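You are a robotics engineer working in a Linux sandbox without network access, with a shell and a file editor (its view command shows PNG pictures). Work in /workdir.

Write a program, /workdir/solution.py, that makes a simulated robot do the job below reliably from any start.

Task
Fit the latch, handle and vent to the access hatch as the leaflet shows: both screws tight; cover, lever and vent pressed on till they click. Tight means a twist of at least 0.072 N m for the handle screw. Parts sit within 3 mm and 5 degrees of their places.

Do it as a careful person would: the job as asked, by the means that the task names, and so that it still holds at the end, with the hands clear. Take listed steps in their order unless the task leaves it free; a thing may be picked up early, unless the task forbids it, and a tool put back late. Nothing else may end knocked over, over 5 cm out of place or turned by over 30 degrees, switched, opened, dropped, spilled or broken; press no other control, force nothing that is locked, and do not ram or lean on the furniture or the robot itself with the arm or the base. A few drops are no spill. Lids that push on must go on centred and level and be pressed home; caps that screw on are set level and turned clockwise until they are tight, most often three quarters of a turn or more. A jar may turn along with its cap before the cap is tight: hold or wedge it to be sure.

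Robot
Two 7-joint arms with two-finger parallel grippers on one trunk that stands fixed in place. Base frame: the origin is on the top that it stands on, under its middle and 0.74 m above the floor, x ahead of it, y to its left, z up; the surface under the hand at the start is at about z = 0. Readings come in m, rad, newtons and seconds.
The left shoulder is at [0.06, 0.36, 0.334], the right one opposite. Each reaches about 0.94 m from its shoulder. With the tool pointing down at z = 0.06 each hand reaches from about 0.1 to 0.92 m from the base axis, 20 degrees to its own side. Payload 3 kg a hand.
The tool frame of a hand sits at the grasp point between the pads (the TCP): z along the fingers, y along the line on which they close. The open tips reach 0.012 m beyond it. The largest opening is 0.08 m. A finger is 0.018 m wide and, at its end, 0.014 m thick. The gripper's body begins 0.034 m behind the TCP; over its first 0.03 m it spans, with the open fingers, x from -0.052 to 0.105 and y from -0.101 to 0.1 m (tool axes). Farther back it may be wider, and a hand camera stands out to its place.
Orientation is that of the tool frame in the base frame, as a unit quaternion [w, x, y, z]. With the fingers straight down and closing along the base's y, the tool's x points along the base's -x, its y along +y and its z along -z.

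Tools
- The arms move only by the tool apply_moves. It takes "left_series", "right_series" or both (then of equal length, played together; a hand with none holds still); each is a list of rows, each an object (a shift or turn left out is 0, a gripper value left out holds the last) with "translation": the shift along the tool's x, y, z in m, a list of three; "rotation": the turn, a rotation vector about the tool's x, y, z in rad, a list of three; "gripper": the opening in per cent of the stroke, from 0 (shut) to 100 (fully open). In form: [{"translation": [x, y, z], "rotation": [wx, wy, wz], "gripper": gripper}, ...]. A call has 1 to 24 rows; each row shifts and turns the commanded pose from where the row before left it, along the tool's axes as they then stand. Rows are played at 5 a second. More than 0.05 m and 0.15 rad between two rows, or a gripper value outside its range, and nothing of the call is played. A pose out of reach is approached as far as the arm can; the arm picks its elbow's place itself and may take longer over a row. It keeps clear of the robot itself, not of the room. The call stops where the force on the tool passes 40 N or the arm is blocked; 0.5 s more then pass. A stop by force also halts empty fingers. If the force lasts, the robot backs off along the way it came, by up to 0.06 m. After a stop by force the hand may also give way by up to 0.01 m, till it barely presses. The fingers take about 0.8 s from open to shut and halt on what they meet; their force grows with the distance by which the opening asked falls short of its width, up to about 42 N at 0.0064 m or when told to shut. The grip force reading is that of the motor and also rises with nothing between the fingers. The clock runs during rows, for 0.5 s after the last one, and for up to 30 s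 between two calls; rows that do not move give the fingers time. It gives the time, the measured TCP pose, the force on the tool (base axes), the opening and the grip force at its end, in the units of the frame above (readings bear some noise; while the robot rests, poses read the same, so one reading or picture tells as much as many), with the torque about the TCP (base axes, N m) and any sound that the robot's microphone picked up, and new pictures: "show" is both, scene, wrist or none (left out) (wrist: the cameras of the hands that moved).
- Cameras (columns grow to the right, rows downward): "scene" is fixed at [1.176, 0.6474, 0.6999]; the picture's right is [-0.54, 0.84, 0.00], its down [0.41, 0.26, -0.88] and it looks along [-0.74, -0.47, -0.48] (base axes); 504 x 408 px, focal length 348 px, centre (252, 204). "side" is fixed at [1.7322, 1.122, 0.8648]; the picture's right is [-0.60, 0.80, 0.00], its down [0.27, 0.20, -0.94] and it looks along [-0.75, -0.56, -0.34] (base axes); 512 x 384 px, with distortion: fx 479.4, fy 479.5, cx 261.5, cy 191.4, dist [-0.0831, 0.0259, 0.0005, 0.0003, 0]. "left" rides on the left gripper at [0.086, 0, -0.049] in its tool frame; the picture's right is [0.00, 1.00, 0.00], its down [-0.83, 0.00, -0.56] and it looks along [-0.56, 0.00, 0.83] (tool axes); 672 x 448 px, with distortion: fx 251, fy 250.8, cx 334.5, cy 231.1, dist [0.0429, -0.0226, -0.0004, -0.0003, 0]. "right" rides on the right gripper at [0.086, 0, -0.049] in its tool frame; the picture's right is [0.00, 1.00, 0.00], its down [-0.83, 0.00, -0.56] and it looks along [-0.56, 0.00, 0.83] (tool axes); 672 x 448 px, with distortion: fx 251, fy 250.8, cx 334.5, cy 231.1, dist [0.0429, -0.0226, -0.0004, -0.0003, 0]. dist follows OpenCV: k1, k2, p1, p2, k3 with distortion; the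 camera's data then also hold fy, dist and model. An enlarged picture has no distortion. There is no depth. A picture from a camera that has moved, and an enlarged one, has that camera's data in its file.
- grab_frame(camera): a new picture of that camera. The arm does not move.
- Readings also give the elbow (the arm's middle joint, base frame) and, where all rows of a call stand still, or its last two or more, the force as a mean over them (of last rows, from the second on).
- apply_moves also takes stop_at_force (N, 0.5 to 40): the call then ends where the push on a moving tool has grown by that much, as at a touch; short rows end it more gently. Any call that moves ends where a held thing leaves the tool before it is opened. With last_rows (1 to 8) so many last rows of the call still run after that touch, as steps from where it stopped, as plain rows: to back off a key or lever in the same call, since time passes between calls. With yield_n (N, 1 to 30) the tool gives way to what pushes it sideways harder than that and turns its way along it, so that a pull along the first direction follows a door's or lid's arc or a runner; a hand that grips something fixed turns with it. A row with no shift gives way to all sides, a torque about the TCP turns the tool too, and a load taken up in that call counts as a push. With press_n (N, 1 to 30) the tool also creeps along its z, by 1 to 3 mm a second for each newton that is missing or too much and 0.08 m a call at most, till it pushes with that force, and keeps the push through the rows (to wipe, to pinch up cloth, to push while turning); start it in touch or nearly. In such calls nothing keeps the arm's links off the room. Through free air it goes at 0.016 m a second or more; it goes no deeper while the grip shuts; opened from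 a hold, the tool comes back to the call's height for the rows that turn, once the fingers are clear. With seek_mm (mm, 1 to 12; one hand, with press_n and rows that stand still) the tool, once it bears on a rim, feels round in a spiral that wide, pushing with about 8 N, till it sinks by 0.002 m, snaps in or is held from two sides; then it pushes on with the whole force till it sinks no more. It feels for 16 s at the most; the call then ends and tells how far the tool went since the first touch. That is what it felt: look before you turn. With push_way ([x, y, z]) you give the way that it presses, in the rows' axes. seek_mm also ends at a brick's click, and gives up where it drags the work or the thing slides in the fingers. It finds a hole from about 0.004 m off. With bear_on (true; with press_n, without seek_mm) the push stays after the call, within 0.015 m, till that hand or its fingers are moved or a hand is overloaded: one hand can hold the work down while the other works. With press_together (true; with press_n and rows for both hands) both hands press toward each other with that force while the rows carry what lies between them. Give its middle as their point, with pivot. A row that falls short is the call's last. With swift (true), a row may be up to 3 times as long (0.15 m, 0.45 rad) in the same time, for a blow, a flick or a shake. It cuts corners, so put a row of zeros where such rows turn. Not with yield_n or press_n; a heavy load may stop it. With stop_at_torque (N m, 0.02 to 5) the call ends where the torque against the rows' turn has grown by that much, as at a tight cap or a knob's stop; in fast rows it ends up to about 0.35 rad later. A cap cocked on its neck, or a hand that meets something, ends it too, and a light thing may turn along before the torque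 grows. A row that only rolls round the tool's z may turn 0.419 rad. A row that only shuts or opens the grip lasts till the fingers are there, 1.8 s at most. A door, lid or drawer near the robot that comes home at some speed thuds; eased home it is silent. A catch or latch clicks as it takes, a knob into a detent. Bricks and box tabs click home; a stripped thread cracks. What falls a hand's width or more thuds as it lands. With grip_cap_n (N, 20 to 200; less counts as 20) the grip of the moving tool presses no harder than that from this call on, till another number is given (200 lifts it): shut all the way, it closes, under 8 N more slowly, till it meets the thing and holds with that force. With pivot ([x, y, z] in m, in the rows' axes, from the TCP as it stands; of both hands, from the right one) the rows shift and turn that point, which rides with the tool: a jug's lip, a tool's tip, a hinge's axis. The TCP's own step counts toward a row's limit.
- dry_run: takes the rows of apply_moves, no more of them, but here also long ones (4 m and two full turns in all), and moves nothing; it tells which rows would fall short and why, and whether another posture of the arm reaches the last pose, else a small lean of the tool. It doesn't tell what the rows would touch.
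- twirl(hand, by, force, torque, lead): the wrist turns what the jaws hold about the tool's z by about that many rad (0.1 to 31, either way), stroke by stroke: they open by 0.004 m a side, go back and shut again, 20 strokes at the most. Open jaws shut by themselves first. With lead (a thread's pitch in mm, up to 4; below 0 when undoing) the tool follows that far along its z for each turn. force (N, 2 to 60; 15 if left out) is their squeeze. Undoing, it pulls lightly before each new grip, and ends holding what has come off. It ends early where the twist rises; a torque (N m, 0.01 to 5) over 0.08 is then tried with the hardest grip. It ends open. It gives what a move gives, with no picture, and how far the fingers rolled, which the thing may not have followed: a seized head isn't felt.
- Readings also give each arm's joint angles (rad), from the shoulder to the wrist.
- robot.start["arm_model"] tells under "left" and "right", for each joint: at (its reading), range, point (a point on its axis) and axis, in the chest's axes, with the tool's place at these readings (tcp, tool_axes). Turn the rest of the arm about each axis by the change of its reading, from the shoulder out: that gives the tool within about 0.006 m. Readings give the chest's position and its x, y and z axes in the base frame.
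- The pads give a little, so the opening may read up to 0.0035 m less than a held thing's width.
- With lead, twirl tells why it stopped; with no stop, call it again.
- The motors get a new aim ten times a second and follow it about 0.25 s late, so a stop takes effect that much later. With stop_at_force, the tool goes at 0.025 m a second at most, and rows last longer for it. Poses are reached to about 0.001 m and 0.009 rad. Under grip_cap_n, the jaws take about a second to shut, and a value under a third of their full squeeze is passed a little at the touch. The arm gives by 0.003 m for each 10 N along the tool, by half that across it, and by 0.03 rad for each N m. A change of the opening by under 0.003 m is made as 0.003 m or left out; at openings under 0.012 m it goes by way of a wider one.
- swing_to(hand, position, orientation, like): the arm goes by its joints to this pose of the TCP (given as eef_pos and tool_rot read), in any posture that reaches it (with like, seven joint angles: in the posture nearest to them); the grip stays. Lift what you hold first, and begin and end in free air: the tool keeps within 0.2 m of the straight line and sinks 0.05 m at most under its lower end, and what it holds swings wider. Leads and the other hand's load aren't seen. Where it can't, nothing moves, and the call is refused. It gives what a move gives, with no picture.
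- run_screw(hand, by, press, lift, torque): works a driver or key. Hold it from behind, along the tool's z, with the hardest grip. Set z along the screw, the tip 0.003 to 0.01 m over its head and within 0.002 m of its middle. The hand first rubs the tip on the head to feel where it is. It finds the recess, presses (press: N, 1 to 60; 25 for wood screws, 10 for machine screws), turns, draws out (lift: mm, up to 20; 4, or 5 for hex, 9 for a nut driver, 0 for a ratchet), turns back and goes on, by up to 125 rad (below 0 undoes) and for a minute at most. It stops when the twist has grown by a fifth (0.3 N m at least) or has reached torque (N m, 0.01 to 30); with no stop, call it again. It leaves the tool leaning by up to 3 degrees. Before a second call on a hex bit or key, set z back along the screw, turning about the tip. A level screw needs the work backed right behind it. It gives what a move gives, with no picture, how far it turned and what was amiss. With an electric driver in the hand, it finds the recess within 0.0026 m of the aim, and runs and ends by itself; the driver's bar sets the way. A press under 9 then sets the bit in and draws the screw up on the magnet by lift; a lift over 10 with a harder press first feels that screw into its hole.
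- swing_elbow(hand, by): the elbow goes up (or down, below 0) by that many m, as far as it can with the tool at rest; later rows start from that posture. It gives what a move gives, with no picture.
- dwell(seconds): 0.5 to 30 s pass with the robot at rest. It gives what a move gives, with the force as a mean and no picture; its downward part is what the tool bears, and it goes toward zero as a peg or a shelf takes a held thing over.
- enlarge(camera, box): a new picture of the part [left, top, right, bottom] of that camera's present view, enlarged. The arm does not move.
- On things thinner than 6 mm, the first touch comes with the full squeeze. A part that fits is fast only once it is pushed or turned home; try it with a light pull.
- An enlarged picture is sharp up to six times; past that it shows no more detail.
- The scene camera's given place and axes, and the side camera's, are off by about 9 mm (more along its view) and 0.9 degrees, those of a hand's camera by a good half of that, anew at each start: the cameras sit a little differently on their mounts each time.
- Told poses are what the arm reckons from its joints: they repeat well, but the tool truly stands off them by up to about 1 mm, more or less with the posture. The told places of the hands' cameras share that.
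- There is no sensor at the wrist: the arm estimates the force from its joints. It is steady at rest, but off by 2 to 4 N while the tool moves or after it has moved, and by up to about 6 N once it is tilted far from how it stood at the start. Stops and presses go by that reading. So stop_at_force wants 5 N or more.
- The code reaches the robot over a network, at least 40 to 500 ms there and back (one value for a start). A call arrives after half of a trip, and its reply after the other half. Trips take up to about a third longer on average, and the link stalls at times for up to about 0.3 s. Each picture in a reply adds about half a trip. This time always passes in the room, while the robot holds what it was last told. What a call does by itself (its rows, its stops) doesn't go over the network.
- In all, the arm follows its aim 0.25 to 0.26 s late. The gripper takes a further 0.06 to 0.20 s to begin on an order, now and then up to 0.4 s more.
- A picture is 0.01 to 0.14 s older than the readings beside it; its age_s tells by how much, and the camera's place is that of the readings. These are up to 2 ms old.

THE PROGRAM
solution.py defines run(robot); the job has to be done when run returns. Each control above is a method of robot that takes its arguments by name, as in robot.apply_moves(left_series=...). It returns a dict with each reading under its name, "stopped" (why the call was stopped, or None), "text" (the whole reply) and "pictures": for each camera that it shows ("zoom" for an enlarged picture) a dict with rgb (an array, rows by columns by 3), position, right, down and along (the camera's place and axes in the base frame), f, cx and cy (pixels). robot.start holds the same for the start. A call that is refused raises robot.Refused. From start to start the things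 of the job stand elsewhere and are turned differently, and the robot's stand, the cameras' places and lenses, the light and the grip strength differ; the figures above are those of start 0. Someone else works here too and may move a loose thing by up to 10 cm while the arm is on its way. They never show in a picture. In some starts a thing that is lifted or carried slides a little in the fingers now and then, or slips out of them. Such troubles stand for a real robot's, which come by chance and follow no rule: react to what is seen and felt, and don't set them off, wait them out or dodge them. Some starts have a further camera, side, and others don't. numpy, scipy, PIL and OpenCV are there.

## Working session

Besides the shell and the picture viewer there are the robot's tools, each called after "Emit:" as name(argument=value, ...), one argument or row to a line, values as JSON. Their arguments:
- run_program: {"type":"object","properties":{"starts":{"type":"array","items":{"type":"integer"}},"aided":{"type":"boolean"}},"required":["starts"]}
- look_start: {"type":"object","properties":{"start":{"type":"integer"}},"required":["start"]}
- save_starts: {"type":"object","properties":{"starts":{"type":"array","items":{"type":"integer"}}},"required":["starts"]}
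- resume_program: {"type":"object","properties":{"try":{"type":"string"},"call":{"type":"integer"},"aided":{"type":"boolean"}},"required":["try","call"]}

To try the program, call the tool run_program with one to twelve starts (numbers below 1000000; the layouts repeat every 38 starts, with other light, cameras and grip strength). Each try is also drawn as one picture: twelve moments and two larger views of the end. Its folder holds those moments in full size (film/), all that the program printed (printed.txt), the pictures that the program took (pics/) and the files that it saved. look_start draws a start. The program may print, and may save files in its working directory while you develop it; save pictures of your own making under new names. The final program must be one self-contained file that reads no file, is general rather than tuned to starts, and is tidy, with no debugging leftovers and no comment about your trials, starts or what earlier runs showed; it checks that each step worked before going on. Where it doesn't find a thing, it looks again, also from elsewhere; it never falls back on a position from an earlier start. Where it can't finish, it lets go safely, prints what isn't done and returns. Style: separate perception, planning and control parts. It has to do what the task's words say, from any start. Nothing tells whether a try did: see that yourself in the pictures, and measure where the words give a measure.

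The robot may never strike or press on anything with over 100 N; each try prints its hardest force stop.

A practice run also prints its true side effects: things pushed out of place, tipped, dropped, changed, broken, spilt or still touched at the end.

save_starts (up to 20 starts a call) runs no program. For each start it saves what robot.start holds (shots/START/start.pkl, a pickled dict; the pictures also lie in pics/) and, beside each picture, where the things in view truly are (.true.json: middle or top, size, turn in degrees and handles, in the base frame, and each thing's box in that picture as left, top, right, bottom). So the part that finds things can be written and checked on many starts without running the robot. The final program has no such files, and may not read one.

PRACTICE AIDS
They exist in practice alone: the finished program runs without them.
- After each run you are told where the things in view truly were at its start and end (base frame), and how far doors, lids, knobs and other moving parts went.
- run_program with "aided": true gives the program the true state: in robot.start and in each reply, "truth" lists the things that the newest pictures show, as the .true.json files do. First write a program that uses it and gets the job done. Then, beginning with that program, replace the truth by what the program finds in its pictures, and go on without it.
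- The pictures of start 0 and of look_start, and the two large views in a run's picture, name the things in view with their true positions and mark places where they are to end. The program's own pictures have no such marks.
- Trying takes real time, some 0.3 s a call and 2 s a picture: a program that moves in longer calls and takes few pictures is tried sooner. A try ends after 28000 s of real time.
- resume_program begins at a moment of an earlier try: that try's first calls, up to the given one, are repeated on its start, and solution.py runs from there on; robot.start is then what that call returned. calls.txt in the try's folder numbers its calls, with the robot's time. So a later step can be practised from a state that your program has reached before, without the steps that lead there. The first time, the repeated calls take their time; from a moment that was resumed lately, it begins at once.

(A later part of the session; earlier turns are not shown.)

```bash
cd /workdir; cat src/c_perception.py
```

```text
# ======================================================================================
# Perception: pictures and model matching
# ======================================================================================

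class Picture:
    """A picture without distortion. Its true place is the told one times the mount's error."""

    def __init__(self, data, mount=None):
        self.rgb = np.ascontiguousarray(data["rgb"])
        self.focal, self.centre = data["f"], np.array([data["cx"], data["cy"]])
        if "dist" in data:
            matrix = np.array([[data["f"], 0, data["cx"]], [0, data["fy"], data["cy"]], [0, 0, 1]])
            plain = np.array([[data["f"], 0, data["cx"]], [0, data["f"], data["cy"]], [0, 0, 1]])
            self.rgb = cv2.undistort(self.rgb, matrix, np.array(data["dist"], float), None, plain)
        self.centre = self.centre - 0.5
        axes = Rotation.from_matrix(np.column_stack([data["right"], data["down"], data["along"]])).as_matrix()
        self.told = frame(data["position"], axes)
        self.mount = np.eye(4) if mount is None else mount
        self.size = np.array(self.rgb.shape[1::-1])
        self.in_the_way = []
        self.tones = cv2.GaussianBlur(tones_of(self.rgb), (0, 0), 0.7)

    @property
    def pose(self):
        return self.told @ self.mount

    def edges(self):
        return edge_pixels(self)

    def project(self, points, pose=None):
        local = apply(inverse(self.pose if pose is None else pose), points)
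        depth = np.maximum(local[..., 2], 1e-3)
        return self.centre + self.focal * local[..., :2] / depth[..., None], depth

    def shows(self, pixels, margin=3):
        return np.all((pixels > margin) & (pixels < self.size - 1 - margin), -1)

    def ray(self, pixels):
        pixels = np.asarray(pixels, float)
        local = np.concatenate([(pixels - self.centre) / self.focal, np.ones(pixels.shape[:-1] + (1,))], -1)
        return unit(local) @ self.pose[:3, :3].T


def tones_of(rgb):
    """Brightness and two hues on a logarithmic scale, so that steps do not depend on the light."""
    log = np.log(rgb.astype(np.float32) + 12)
    mixing = np.array([[0.3, 0.5, 0.2], [1, 0, -1], [-0.5, 1, -0.5]], np.float32)
    return log @ mixing.T


def sample(image, pixels):
    """The image's values at an array of pixels (..., 2)."""
    shape = pixels.shape[:-1]
    points = pixels.reshape(-1, 2).astype(np.float32)
    width = 1024
    padded = np.zeros((-(-max(len(points), 1) // width) * width, 2), np.float32)
    padded[:len(points)] = points
    values = cv2.remap(image, padded.reshape(-1, width, 2), None, cv2.INTER_LINEAR, borderMode=cv2.BORDER_REPLICATE)
    return values.reshape((-1,) + image.shape[2:])[:len(points)].reshape(shape + image.shape[2:])


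def hidden(points, eye, solids, grow=0.0):
    """Which points are hidden from the eye. Unless it is grown, a solid does not hide what lies in it."""
    blocked = np.zeros(len(points), bool)
    if not len(points):
        return blocked
    middle = points.mean(0)
    spread = np.linalg.norm(points - middle, axis=1).max()
    sight = eye - middle
    for is_round, pose, half in solids:
        offset = pose[:3, 3] - middle
        nearest = np.clip(offset @ sight / (sight @ sight), 0, 1) * sight
        if np.linalg.norm(offset - nearest) > spread + np.linalg.norm(half) + grow:
            continue
        start = (points - pose[:3, 3]) @ pose[:3, :3]
        way = (eye - points) @ pose[:3, :3]
        way[np.abs(way) < 1e-9] = 1e-9
        size = half + grow
        ends = np.sort([(-size - start) / way, (size - start) / way], 0)
        enter, leave = ends[0].max(1), ends[1].min(1)
        if is_round:
            a, b = np.sum(way[:, :2] ** 2, 1), np.sum(start[:, :2] * way[:, :2], 1)
            root = np.sqrt(np.maximum(b * b - a * (np.sum(start[:, :2] ** 2, 1) - size[0] ** 2), 0))
            enter, leave = np.maximum(enter, (-b - root) / a), np.minimum(leave, (-b + root) / a)
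        crossing = (enter < leave) & (leave > 0) & (enter < 1)
        blocked |= crossing if grow else crossing & ~is_inside(is_round, half + 0.3 * MM, start)
    return blocked


def visible_edges(shape, eye):
    """The edge points seen from an eye in the shape's frame: points, tangents, darker sides, weights."""
    points, tangents, first, second, darker, radius, weights = shape.columns()
    sight = unit(eye - points)
    facing_first, facing_second = np.sum(sight * first, 1), np.sum(sight * second, 1)
    outline = facing_first * facing_second < 0
    across = unit(np.cross(tangents, sight))
    across *= np.sign(np.sum(across * (first + second), 1))[:, None]
    points = points + radius[:, None] * np.where(outline[:, None], across, unit(first + second))
    crease = np.select([radius < 1.1 * MM, radius < 2.2 * MM], [1.0, 0.3], 0.0)
    weights = weights * np.where(outline, 1.0, crease * (facing_first > 0.12) * (facing_second > 0))
    weights = weights * np.linalg.norm(np.cross(tangents, sight), axis=1)
    keep = weights > 0.05
    keep[keep] = ~hidden(points[keep], eye, shape.solids)
    return points[keep], tangents[keep], darker[keep], weights[keep]


class EdgeMatches:
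    """For each edge point of a shape that a picture shows, the picture's edges near it."""

    FAINT = 0.022

    def __init__(self, picture, camera, shape, pose, reach, blockers):
        eye = camera[:3, 3]
        points, tangents, darker, weights = visible_edges(shape, apply(inverse(pose), eye))
        points, tangents, darker = apply(pose, points), tangents @ pose[:3, :3].T, darker @ pose[:3, :3].T
        pixels, depth = picture.project(points, camera)
        keep = picture.shows(pixels)
        keep[keep] = ~hidden(points[keep], eye, blockers, -0.5 * MM)
        keep[keep] = ~hidden(points[keep], eye, picture.in_the_way, 0.8 * MM)
        self.share = weights[keep].sum() / max(weights.sum(), 1e-9)
        self.points, self.weights, self.pixels = points[keep], weights[keep], pixels[keep]
        self.scale = picture.focal / (np.median(depth[keep]) if keep.any() else 1.0)
        along = unit(picture.project(self.points + tangents[keep] * 1e-4, camera)[0] - self.pixels)
        self.normals = along[:, ::-1] * (-1, 1)
        toward_dark = picture.project(self.points + darker[keep] * 1e-4, camera)[0] - self.pixels
        polarity = np.sign(np.sum(toward_dark * self.normals, 1)) * np.any(darker[keep] != 0, 1)
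        axial = -np.sum(self.normals * (self.pixels - picture.centre), 1) / picture.focal
        self.slopes = np.column_stack([self.normals, axial]) @ camera[:3, :3].T * (picture.focal / depth[keep])[:, None]
        self.find_edges(picture, along, polarity, max(reach * self.scale, 3.0),
                        np.clip(shape.spacing * self.scale / 4, 0.7, 3.0))

    def find_edges(self, picture, along, polarity, reach, width):
        steps = np.arange(-math.ceil(reach) - 2, math.ceil(reach) + 3, dtype=float)
        lines = self.pixels[:, None] + steps[:, None] * self.normals[:, None]
        profile = sum(sample(picture.tones, lines + side * width * along[:, None]) for side in (-1, 0, 1)) / 3
        slope = (profile[:, 2:] - profile[:, :-2]) / 2
        strength = np.linalg.norm(slope, axis=2)
        strength[slope[:, :, 0] * polarity[:, None] > 0] = 0
        before, peak, after = strength[:, :-2], strength[:, 1:-1], strength[:, 2:]
        is_peak = (peak > before) & (peak >= after) & picture.shows(lines[:, 2:-2], 1)
        self.offsets = steps[2:-2] + np.where(is_peak, (before - after) / np.minimum(
            2 * (before + after - 2 * peak), -1e-9), 0)
        self.strength = np.where(is_peak, peak, 0)
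        self.belief = self.strength ** 2 / (self.strength ** 2 + self.FAINT ** 2)

    def pull(self, expected, blur):
        """Where each point's edge most likely lies, and how sure that is."""
        near = self.belief * np.exp(-0.5 * ((self.offsets - expected[:, None]) / blur) ** 2)
        votes = near * np.sqrt(self.strength) + 1e-12
        best = near.max(1)
        return np.sum(votes * self.offsets, 1) / votes.sum(1), best / (best + 0.15)

    def support(self, blur):
        """The weighted count of the points that have an edge at their place, and of all points."""
        best = np.max(self.belief * np.exp(-0.5 * (self.offsets / blur) ** 2), 1)
        return float(best @ self.weights), float(self.weights.sum())


def twist_slopes(matches, pivot):
    """How the matches' pixels move with a shift and a turn about the pivot, in the pivot's axes."""
    axes = pivot[:3, :3]
    return np.hstack([matches.slopes @ axes, np.cross(matches.points - pivot[:3, 3], matches.slopes) @ axes])


def twisted(pivot, twist):
    """The motion that a twist about the pivot stands for."""
    return pivot @ frame(twist[:3], rotation_of(twist[3:])) @ inverse(pivot)


def spread(x, y, z, roll, pitch, yaw):
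    """How far a pose may be off: three shifts in millimetres and three turns in degrees."""
    return np.maximum([x * MM, y * MM, z * MM, roll * DEG, pitch * DEG, yaw * DEG], 1e-6)


class Fit:
    """Refines a shape's pose on pictures, and with mount_spread also the error of the camera's mount.

    The pose moves about the pivot, as far as its spread allows. Each place from which the
    pictures were taken may be off by what the arm's readings are.
    """

    ARM_ERROR = spread(0.4, 0.4, 0.4, 0.05, 0.05, 0.05)
    FINEST = 0.15 * MM
    # The edge points of one picture err together, so they count as no more than so many.
    INDEPENDENT = 16

    def __init__(self, pictures, shape, pose, pose_spread, reach, blockers=(), pivot=None, mount_spread=None, start=0):
        self.pictures, self.shape, self.blockers, self.first_pose = pictures, shape, blockers, pose
        self.pivot = frame(apply(pose, shape.corners().mean(0))) if pivot is None else pivot
        places = [tuple(np.round(p.told[:3, 3] / (3 * MM))) for p in pictures]
        self.stations = [sorted(set(places)).index(place) for place in places]
        count = len(set(places))
        spreads = [pose_spread, np.full(6, 1e-6) if mount_spread is None else mount_spread]
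        self.stiffness = np.concatenate(spreads + [self.ARM_ERROR if count > 1 else np.full(6, 1e-6)] * count) ** -2.0
        self.state = np.zeros(len(self.stiffness))
        self.state[:6] = start
        self.information = np.diag(self.stiffness)
        while reach > 0.5 * MM:
            self.improve(reach, reach / 2.5)
            reach /= 2.5
        self.improve(0.5 * MM, 0.4 * MM)
        final = self.matches(1 * MM)
        counts = np.array([m.support(max(1.0, 0.35 * MM * m.scale)) for m in final])
        found, self.count = counts.sum(0)
        self.score, self.evidence = found / max(self.count, 8), found - 0.5 * self.count
        self.share = max(m.share for m in final)
        self.merit = self.score * min(1.0, 0.4 + self.share)

    @property
    def pose(self):
        return rigid(twisted(self.pivot, self.state[:6]) @ self.first_pose)

    @property
    def mount_change(self):
        return twisted(np.eye(4), self.state[6:12])

    def camera(self, index):
        own = self.state[12 + 6 * self.stations[index]:][:6]
        return self.pictures[index].pose @ self.mount_change @ twisted(np.eye(4), own)

    def matches(self, reach):
        return [EdgeMatches(p, self.camera(i), self.shape, self.pose, reach, self.blockers)
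                for i, p in enumerate(self.pictures)]

    def improve(self, reach, next_reach):
        matches = self.matches(reach)
        slopes = []
        for i, m in enumerate(matches):
            rows = np.zeros((len(m.points), len(self.state)))
            rows[:, :6] = twist_slopes(m, moved(self.pivot, self.pivot[:3, :3] @ self.state[:3]))
            rows[:, 6:12] = rows[:, 12 + 6 * self.stations[i]:][:, :6] = -twist_slopes(m, self.camera(i))
            slopes.append(rows)
        step = np.zeros(len(self.state))
        for blur in np.geomspace(reach / 2, max(next_reach / 2.5, self.FINEST), 5):
            self.information, pull = np.diag(self.stiffness), -self.stiffness * self.state
            for m, rows in zip(matches, slopes):
                width = max(blur * m.scale, 1.0)
                target, sure = m.pull(rows @ step, width)
                weights = sure * m.weights * min(1.0, self.INDEPENDENT / max(m.weights.sum(), 1)) / (0.6 * width) ** 2
                self.information += rows.T @ (rows * weights[:, None])
                pull += rows.T @ (weights * target)
            step = np.linalg.solve(self.information, pull)
        self.state += step
```

```bash
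cd /workdir; cat src/d_kinematics.py src/e_planning.py
```

```text
# ======================================================================================
# Planning: the arms
# ======================================================================================

def angle_about(axis, a, b):
    """The turn about an axis that takes the vectors a to the vectors b."""
    return np.arctan2(np.cross(a, b) @ axis, np.sum(a * b, -1) - (a @ axis) * (b @ axis))


def angles_about_two(first, second, a, b):
    """Both ways to take a to b by a turn about the second axis and then one about the first.

    The axes are at right angles. Each way comes with the mask of the rows for which it exists.
    """
    along_first, along_second = b @ first, a @ second
    rest = np.sum(a * a, -1) - along_first ** 2 - along_second ** 2
    across = np.sqrt(np.maximum(rest, 0))[:, None] * np.cross(first, second)
    middle = along_first[:, None] * first + along_second[:, None] * second
    return [(angle_about(first, c, b), angle_about(second, a, c), rest > 0)
            for c in (middle + across, middle - across)]


class Arm:
    """Kinematics of one arm, with its links as rows of spheres."""

    def __init__(self, start, side):
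        model = start["arm_model"][side]
        chest = frame(start["chest position"], np.array(start["chest axes"]).T)
        self.side = side
        self.low, self.high = np.array(model["range"]).T
        self.axes = unit(np.array(model["axis"]) @ chest[:3, :3].T)
        self.points = apply(chest, model["point"])
        self.tool = chest @ frame(model["tcp"], Rotation.from_matrix(np.array(model["tool_axes"]).T).as_matrix())
        straight = self.links(-np.array([model["at"]]))[0]
        self.axes = np.array([straight[i + 1, :3, :3] @ self.axes[i] for i in range(7)])
        self.points = np.array([apply(straight[i + 1], self.points[i]) for i in range(7)])
        self.tool = straight[7] @ self.tool
        self.shoulder, self.elbow, self.wrist = shoulder, elbow, wrist = self.points[[1, 3, 5]]
        upper, fore, across = self.axes[2], self.axes[4], self.axes[3]
        flange = apply(self.tool, (0, 0, -0.21))
        spheres = ([(0, shoulder - EZ * d, 0.085) for d in (0.1, 0.2, 0.28)]
                   + [(1, shoulder + self.axes[1] * d, 0.07) for d in (-0.06, 0.06)]
                   + [(2, shoulder + upper * np.sign(upper @ (elbow - shoulder)) * d, 0.068) for d in (0.1, 0.17, 0.24)]
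                   + [(3, elbow + across * d, 0.062) for d in (-0.055, 0.055)]
                   + [(5, wrist - fore * np.sign(fore @ (wrist - elbow)) * d, 0.066) for d in (0.3, 0.23, 0.16)]
                   + [(5, wrist - fore * np.sign(fore @ (wrist - elbow)) * d + self.axes[5] * side, 0.056)
                      for d in (0.09, 0) for side in (-0.07, 0, 0.07)]
                   + [(6, flange + self.tool[:3, 2] * d, 0.052) for d in (-0.035, 0.01)])
        self.sphere_links = np.array([link for link, _, _ in spheres])
        self.sphere_points = np.array([[*point, 1] for _, point, _ in spheres])
        self.radii = np.array([radius for _, _, radius in spheres])

    def links(self, joints):
        """For each posture, the motions of the foot and the seven links from the zero posture."""
        poses = np.tile(np.eye(4), (len(joints), 8, 1, 1))
        for i in range(7):
            step = np.tile(np.eye(4), (len(joints), 1, 1))
            step[:, :3, :3] = rotations(self.axes[i], joints[:, i])
            step[:, :3, 3] = self.points[i] - step[:, :3, :3] @ self.points[i]
            poses[:, i + 1] = poses[:, i] @ step
        return poses

    def forward(self, joints):
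        return self.links(np.array([joints]))[0, 7] @ self.tool

    def postures(self, pose, last=None):
        """The elbow-bent postures within the joint ranges that put the tool at the pose."""
        if last is None:
            last = np.arange(self.low[6] + 0.03, self.high[6], 0.06)
        motion = pose @ inverse(self.tool)
        seen = apply(inverse(motion), self.shoulder) - self.points[6]
        seen = rotations(self.axes[6], last) @ seen + self.points[6] - self.wrist
        upper, fore = self.shoulder - self.elbow, self.wrist - self.elbow
        cosine = (upper @ upper + fore @ fore - np.sum(seen ** 2, -1)) / (
            2 * np.linalg.norm(upper) * np.linalg.norm(fore))
        reached = np.abs(cosine) < 1
        last, seen = last[reached], seen[reached]
        bend = wrap(angle_about(self.axes[3], fore, upper) - np.arccos(cosine[reached]))
        found = [np.zeros((0, 7))]
        wanted = rotations(self.axes[3], -bend) @ upper - fore
        for fifth, sixth, exists in angles_about_two(self.axes[4], self.axes[5], seen, wanted):
            below = (rotations(self.axes[3], bend) @ rotations(self.axes[4], fifth)
                     @ rotations(self.axes[5], sixth) @ rotations(self.axes[6], last))
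            above = motion[:3, :3] @ below.transpose(0, 2, 1)
            along = np.tile(self.axes[2], (len(last), 1))
            for first, second, _ in angles_about_two(self.axes[0], self.axes[1], along, above @ self.axes[2]):
                rest = rotations(self.axes[1], -second) @ rotations(self.axes[0], -first) @ above
                third = angle_about(self.axes[2], self.axes[1], rest @ self.axes[1])
                found.append(np.column_stack([first, second, third, bend, fifth, sixth, last])[exists])
        found = np.vstack(found)
        return found[np.all((found > self.low) & (found < self.high), 1)]

    def spheres(self, links):
        """The centres of the spheres that wrap the arm, for each posture."""
        return np.einsum("nkij,kj->nki", links[:, self.sphere_links, :3], self.sphere_points)

    def slack(self, joints):
        """How far the postures are from the ends of the joint ranges."""
        return np.minimum(joints - self.low, self.high - joints).min(-1)

    def strain(self, joints):
        """A cost for postures near the ends of the ranges, stretched out or twisted round."""
        slack = self.slack(joints)
        near_end = 1.2 * np.maximum(1 - slack / 0.45, 0) ** 2 + 3 * np.maximum(1 - slack / 0.12, 0)
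        stretched = np.maximum(1.0 - joints[:, 3], 0)
        twisted_round = np.maximum(np.abs(joints[:, [2, 4]]) - 1.4, 0).sum(1) + 3 * np.maximum(0.1 - joints[:, 5], 0)
        return near_end + 2 * stretched + twisted_round + 0.1 * np.abs(joints[:, [2, 4]]).sum(1)


# ======================================================================================
# Planning: clearance and routes
# ======================================================================================

class Trouble(Exception):
    """A step did not work as it was planned."""


class Unreachable(Trouble):
    """The arm has no way to where it is wanted."""


class Thing:
    """A part with its last known pose, which is None while it is lost or held."""

    def __init__(self, name, kind, pose=None, seat=None):
        self.name, self.kind, self.pose, self.seat = name, kind, pose, seat
        self.fitted = False
        self.is_tight = False
        self.presses = 0
        self.taken_from = None
        self.last_place = None

    @property
    def middle(self):
        return apply(self.pose, self.kind.middle)


class World:
    """What is known about the room."""

    MAST = (False, shift(-0.03, 0, 0.5), np.array([0.11, 0.07, 0.5]))
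    UNSEEN = (False, shift(0.85, 0, 0), np.array([0.65, 1.2, 0.37]))
    BENCH_TOP = np.array([[-0.2, -0.1], [0.57, 0.27]])

    def __init__(self):
        self.bench = None
        self.is_surveyed = False
        self.hatch, self.driver = Thing("hatch", HATCH), Thing("driver", DRIVER)
        self.parts = [Thing(seat.name, seat.kind, seat=seat) for seat in SEATS]
        self.things = [self.hatch, self.driver, *self.parts]
        self.arms = {}
        self.sounds = ""

    def riders(self):
        """The parts that are in or on the hatch."""
        return [part for part in self.parts if part.fitted or part.pose is not None
                and is_inside(False, np.array([0.125, 0.095, 0.2]), apply(inverse(self.hatch.pose), part.middle))]

    def loose(self):
        return [part for part in self.parts if part.pose is not None and not part.fitted]

    def move_hatch(self, pose):
        for part in self.riders():
            part.pose = rigid(pose @ inverse(self.hatch.pose) @ part.pose)
        self.hatch.pose = rigid(pose)

    def shapes(self, without=()):
        """The holders and the things, each with its pose."""
        fixed = [] if self.bench is None else [(HOLDERS, self.bench), (LEAFLET, self.bench)]
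        return fixed + [(t.kind.shape, t.pose) for t in self.things if t.pose is not None and t not in without]

    def solids(self, without=()):
        return [solid for shape, pose in self.shapes(without) for solid in shape.placed(pose)]

    def obstacles(self, side, without=()):
        fixed = [self.UNSEEN] if self.bench is None else SURROUNDINGS.placed(self.bench)
        if self.bench is not None and not self.is_surveyed:
            fixed.append((True, self.bench, np.array([0.06, 0.06, 0.24])))
        others = [solid for other, solids in self.arms.items() if other != side for solid in solids]
        return Solids(fixed + [self.MAST] + others + self.solids(without))

    def overhang(self, points):
        """How far points lie beyond the edge of the bench."""
        local = apply(inverse(self.bench), points)[..., :2]
        return np.maximum(self.BENCH_TOP[0] - local, local - self.BENCH_TOP[1]).max(-1)


class Solids:
    """Boxes and cylinders, with the distances of other things from them."""

    def __init__(self, placed):
        self.round, self.poses, self.halves = (np.array(column) for column in zip(*placed))
        self.spans = self.extents(slice(None), self.poses[:, :3, :3])

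    def distances(self, points):
        axes = self.poses[:, :3, :3]
        local = points @ np.hstack(list(axes)) - np.einsum("oj,oji->oi", self.poses[:, :3, 3], axes).ravel()
        local = np.abs(local).reshape(points.shape[:-1] + (-1, 3))
        local[..., self.round, 0] = np.hypot(local[..., self.round, 0], local[..., self.round, 1])
        local[..., self.round, 1] = 0
        beyond = local - self.halves
        return np.linalg.norm(np.maximum(beyond, 0), axis=-1) + np.minimum(beyond.max(-1), 0)

    def extents(self, index, axes):
        """How far solids reach along axes that are given in their own frames."""
        sizes = np.abs(axes) * self.halves[index, None]
        return sizes[..., 2] + np.where(self.round[index, None], np.hypot(sizes[..., 0], sizes[..., 1]),
                                        sizes[..., 0] + sizes[..., 1])

    def lowest(self, poses):
        """The height of our lowest point, for each pose that we may be put in."""
        placed = np.asarray(poses)[:, None] @ self.poses
        return (placed[..., 2, 3] - self.extents(slice(None), placed[..., 2:3, :3])[..., 0]).min(1)

    def gaps(self, others, poses, far=0.03, enough=-np.inf):
        """For each pose of the other solids and each of these, at least how far it is from all of ours.

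        A pose is not looked at further once one of its gaps is found to be under enough.
        """
        placed = np.asarray(poses)[:, None] @ others.poses
        centres, spans = placed[..., :3, 3], others.extents(slice(None), placed[..., :3, :3])
        gaps = np.full(placed.shape[:2], far)
        for o, pose in enumerate(self.poses):
            offsets = centres - pose[:3, 3]
            n, k = np.nonzero(np.all(np.abs(offsets) - spans - self.spans[o] < gaps[..., None], -1)
                              & (gaps.min(1, keepdims=True) >= enough))
            if not len(n):
                continue
            theirs, offset = placed[n, k, :3, :3].transpose(0, 2, 1) @ pose[:3, :3], offsets[n, k] @ pose[:3, :3]
            apart = np.full(len(n), -np.inf)
            for axes_of in (self.face_axes, self.edge_axes):
                near = np.nonzero(apart < gaps[n, k])[0]
                if len(near):
                    axes = axes_of(theirs[near], offset[near])
                    along = np.abs(axes @ offset[near, :, None])[..., 0] - self.extents([o], axes)
                    along -= others.extents(k[near], axes @ theirs[near].transpose(0, 2, 1))
                    apart[near] = np.maximum(apart[near], along.max(1))
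            gaps[n, k] = np.minimum(gaps[n, k], apart)
        return gaps

    @staticmethod
    def face_axes(theirs, offset):
        radial = unit(offset[:, None] * (1, 1, 0) + 1e-7)
        return np.concatenate([np.broadcast_to(np.eye(3), theirs.shape), theirs, radial], 1)

    @staticmethod
    def edge_axes(theirs, _):
        return unit(np.concatenate([theirs @ skew(axis) for axis in np.eye(3)], 1) + 1e-7)


@functools.lru_cache(maxsize=None)
def hand_solids(millimetres):
    return Solids(hand_shape(millimetres * MM).solids)


class Space:
    """The room that one arm has, with its fingers at some opening and maybe a load between them.

    A load is a kind and its pose in the tool frame.
    """

    BODY_MARGIN = np.where(np.arange(len(hand_shape(0).solids)) < 8, 0, 2 * MM)
    ARM_MARGIN = 8 * MM
    FREE = 12 * MM
    CLUTTER = 56 * MM

    def __init__(self, world, arm, opening, load=None, without=()):
        self.world, self.arm, self.load = world, arm, load
        self.obstacles = world.obstacles(arm.side, without)
        self.hand = hand_solids(round(opening / MM))
        self.carried = None if load is None else Solids(load[0].shape.placed(load[1]))

    def hand_gaps(self, poses):
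        return (self.obstacles.gaps(self.hand, poses) - self.BODY_MARGIN).min(1)

    def gaps(self, poses):
        """The clearance in free air, which begins above whatever may lie on the bench unnoticed."""
        gaps = np.minimum(self.hand_gaps(poses), self.hand.lowest(poses) - self.CLUTTER)
        if self.load is not None:
            gaps = np.min([gaps, self.obstacles.gaps(self.carried, poses).min(1), self.carried.lowest(poses) - self.CLUTTER], 0)
        return gaps

    def arm_gaps(self, joints):
        """The clearance of the links from the room, and of forearm and hand from the arm's own foot."""
        arm, links = self.arm, self.arm.links(joints)
        centres, tools = arm.spheres(links), links[:, 7] @ arm.tool
        moving, lower, outer = arm.sphere_links >= 2, arm.sphere_links <= 2, arm.sphere_links >= 5
        room = self.obstacles.distances(centres[:, moving]).min(-1) - arm.radii[moving]
        own = (np.linalg.norm(centres[:, outer, None] - centres[:, None, arm.sphere_links <= 1], axis=-1)
               - arm.radii[outer, None] - arm.radii[arm.sphere_links <= 1])
        in_tool = (centres[:, lower] - tools[:, None, :3, 3]) @ tools[:, :3, :3]
        hand = self.hand.distances(in_tool).min(-1) - arm.radii[lower]
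        return np.min([room.min(1) - self.ARM_MARGIN, own.min((1, 2)), hand.min(1)], 0)

    def postures(self, *poses):
        """Postures at the first pose from which the arm can glide through the others, and their costs.

        In a glide the arm goes on to whichever posture is nearest.
        """
        later = None
        for index, pose in reversed(list(enumerate(poses))):
            joints = self.arm.postures(pose)
            costs = np.where(self.arm.slack(joints) > 0.02, 0.0, np.inf)
            if later is not None:
                distance, angle = difference(pose, poses[index + 1])
                nearest = np.linalg.norm(joints[:, None] - later[0], axis=-1).argmin(1)
                is_smooth = np.abs(joints - later[0][nearest]).max(1) < 0.2 + 6 * distance + 1.5 * angle
                costs = np.maximum(costs, np.where(is_smooth, later[1][nearest], np.inf))
            good = np.nonzero(costs < np.inf)[0]
            if len(good):
                gaps = self.arm_gaps(joints[good])
                crowding = np.where(gaps < 0, np.inf, 1.5 * np.maximum(1 - gaps / (20 * MM), 0))
                costs[good] = np.maximum(costs[good], self.arm.strain(joints[good]) + crowding)
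            later = joints, costs
            if not np.any(costs < np.inf):
                break
        return joints[costs < np.inf], costs[costs < np.inf]

    def best_posture(self, now, *poses):
        """The best of these postures for an arm that comes from the given one, and its cost."""
        joints, costs = self.postures(*poses)
        if not len(joints):
            return None, np.inf
        costs = costs + 0.3 * np.abs(joints - now).max(1) + 0.1 * np.linalg.norm(joints - now, axis=1)
        return joints[np.argmin(costs)], costs.min()

    def lifted(self, pose, least=0.0):
        """The pose raised till the hand is in free air, or None."""
        poses = np.array([moved(pose, EZ * height) for height in np.arange(least, least + 0.24, 0.01)])
        free = np.nonzero(self.gaps(poses) > self.FREE + 4 * MM)[0]
        return poses[free[0]] if len(free) else None

    def can_swing(self, a, b):
        shares = np.linspace(0, 1, 3 + int(np.abs(b - a).sum() / 0.06))
        joints = a + shares[:, None] * (b - a)
        tools = self.arm.links(joints)[:, 7] @ self.arm.tool
        places = tools[:, :3, 3]
        line = places[0] + shares[:, None] * (places[-1] - places[0])
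        if np.linalg.norm(places - line, axis=1).max() > 0.16 or places[:, 2].min() < line[:, 2].min() - 0.04:
            return False
        if self.load is not None:
            overhang, leans = self.world.overhang(places), np.arccos(-tools[:, 2, 2].clip(-1, 1))
            if overhang.max() > max(overhang[[0, -1]].max() + 5 * MM, -0.04):
                return False
            if leans.max() > leans[[0, -1]].max() + 25 * DEG:
                return False
        for gaps, wanted in ((self.gaps(tools), self.FREE), (self.arm_gaps(joints), 0)):
            if gaps.min() < min(wanted, gaps[0] - 1 * MM):
                return False
        return True

    def stops_between(self, a, b, random):
        """Postures that a route may pass through, in ever wider batches."""
        ends = [self.arm.forward(a), self.arm.forward(b)]
        for wide in (0, 0, 0.5, 1, 1, 1.5, 1.5):
            batch = []
            for share, height in itertools.product((0, 0.25, 0.5, 0.75, 1), (0.04, 0.12)):
                near = np.clip(a + share * (b - a) + random.normal(0, 0.5 * wide, 7), self.arm.low, self.arm.high)
                pose = self.arm.forward(near)
                pose[:3, 3] = blend(*ends, share)[:3, 3] + random.normal(0, 0.01 + 0.05 * wide, 3)
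                pose[2, 3] = max(pose[2, 3], 0.05) + height * (1 + wide)
                pose = self.lifted(pose)
                joints = [] if pose is None else self.postures(pose)[0]
                if len(joints):
                    batch.append(joints[np.argmin(np.linalg.norm(joints - near, axis=1))])
            yield batch

    def route(self, a, b):
        """The postures to swing through from a to b, or None."""
        if self.can_swing(a, b):
            return [b]
        nodes, checked = [a, b], {(0, 1): False}
        for batch in self.stops_between(a, b, np.random.default_rng(1)):
            nodes += batch
            heights = np.array([self.arm.forward(node)[2, 3] for node in nodes])
            costs = 0.8 + 1.35 * np.abs(np.array(nodes)[:, None] - nodes).max(-1) + 2 * heights
            while True:
                for edge, passable in checked.items():
                    costs[edge] = costs[edge] if passable else np.inf
                before = csgraph.dijkstra(costs, indices=0, return_predecessors=True)[1]
                if before[1] < 0:
                    break
                chain = [1]
                while chain[0]:
                    chain.insert(0, before[chain[0]])
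                for i, j in zip(chain, chain[1:]):
                    if (i, j) not in checked:
                        checked[i, j] = self.can_swing(nodes[i], nodes[j])
                    if not checked[i, j]:
                        break
                else:
                    return [nodes[i] for i in chain[1:]]
        return None
```

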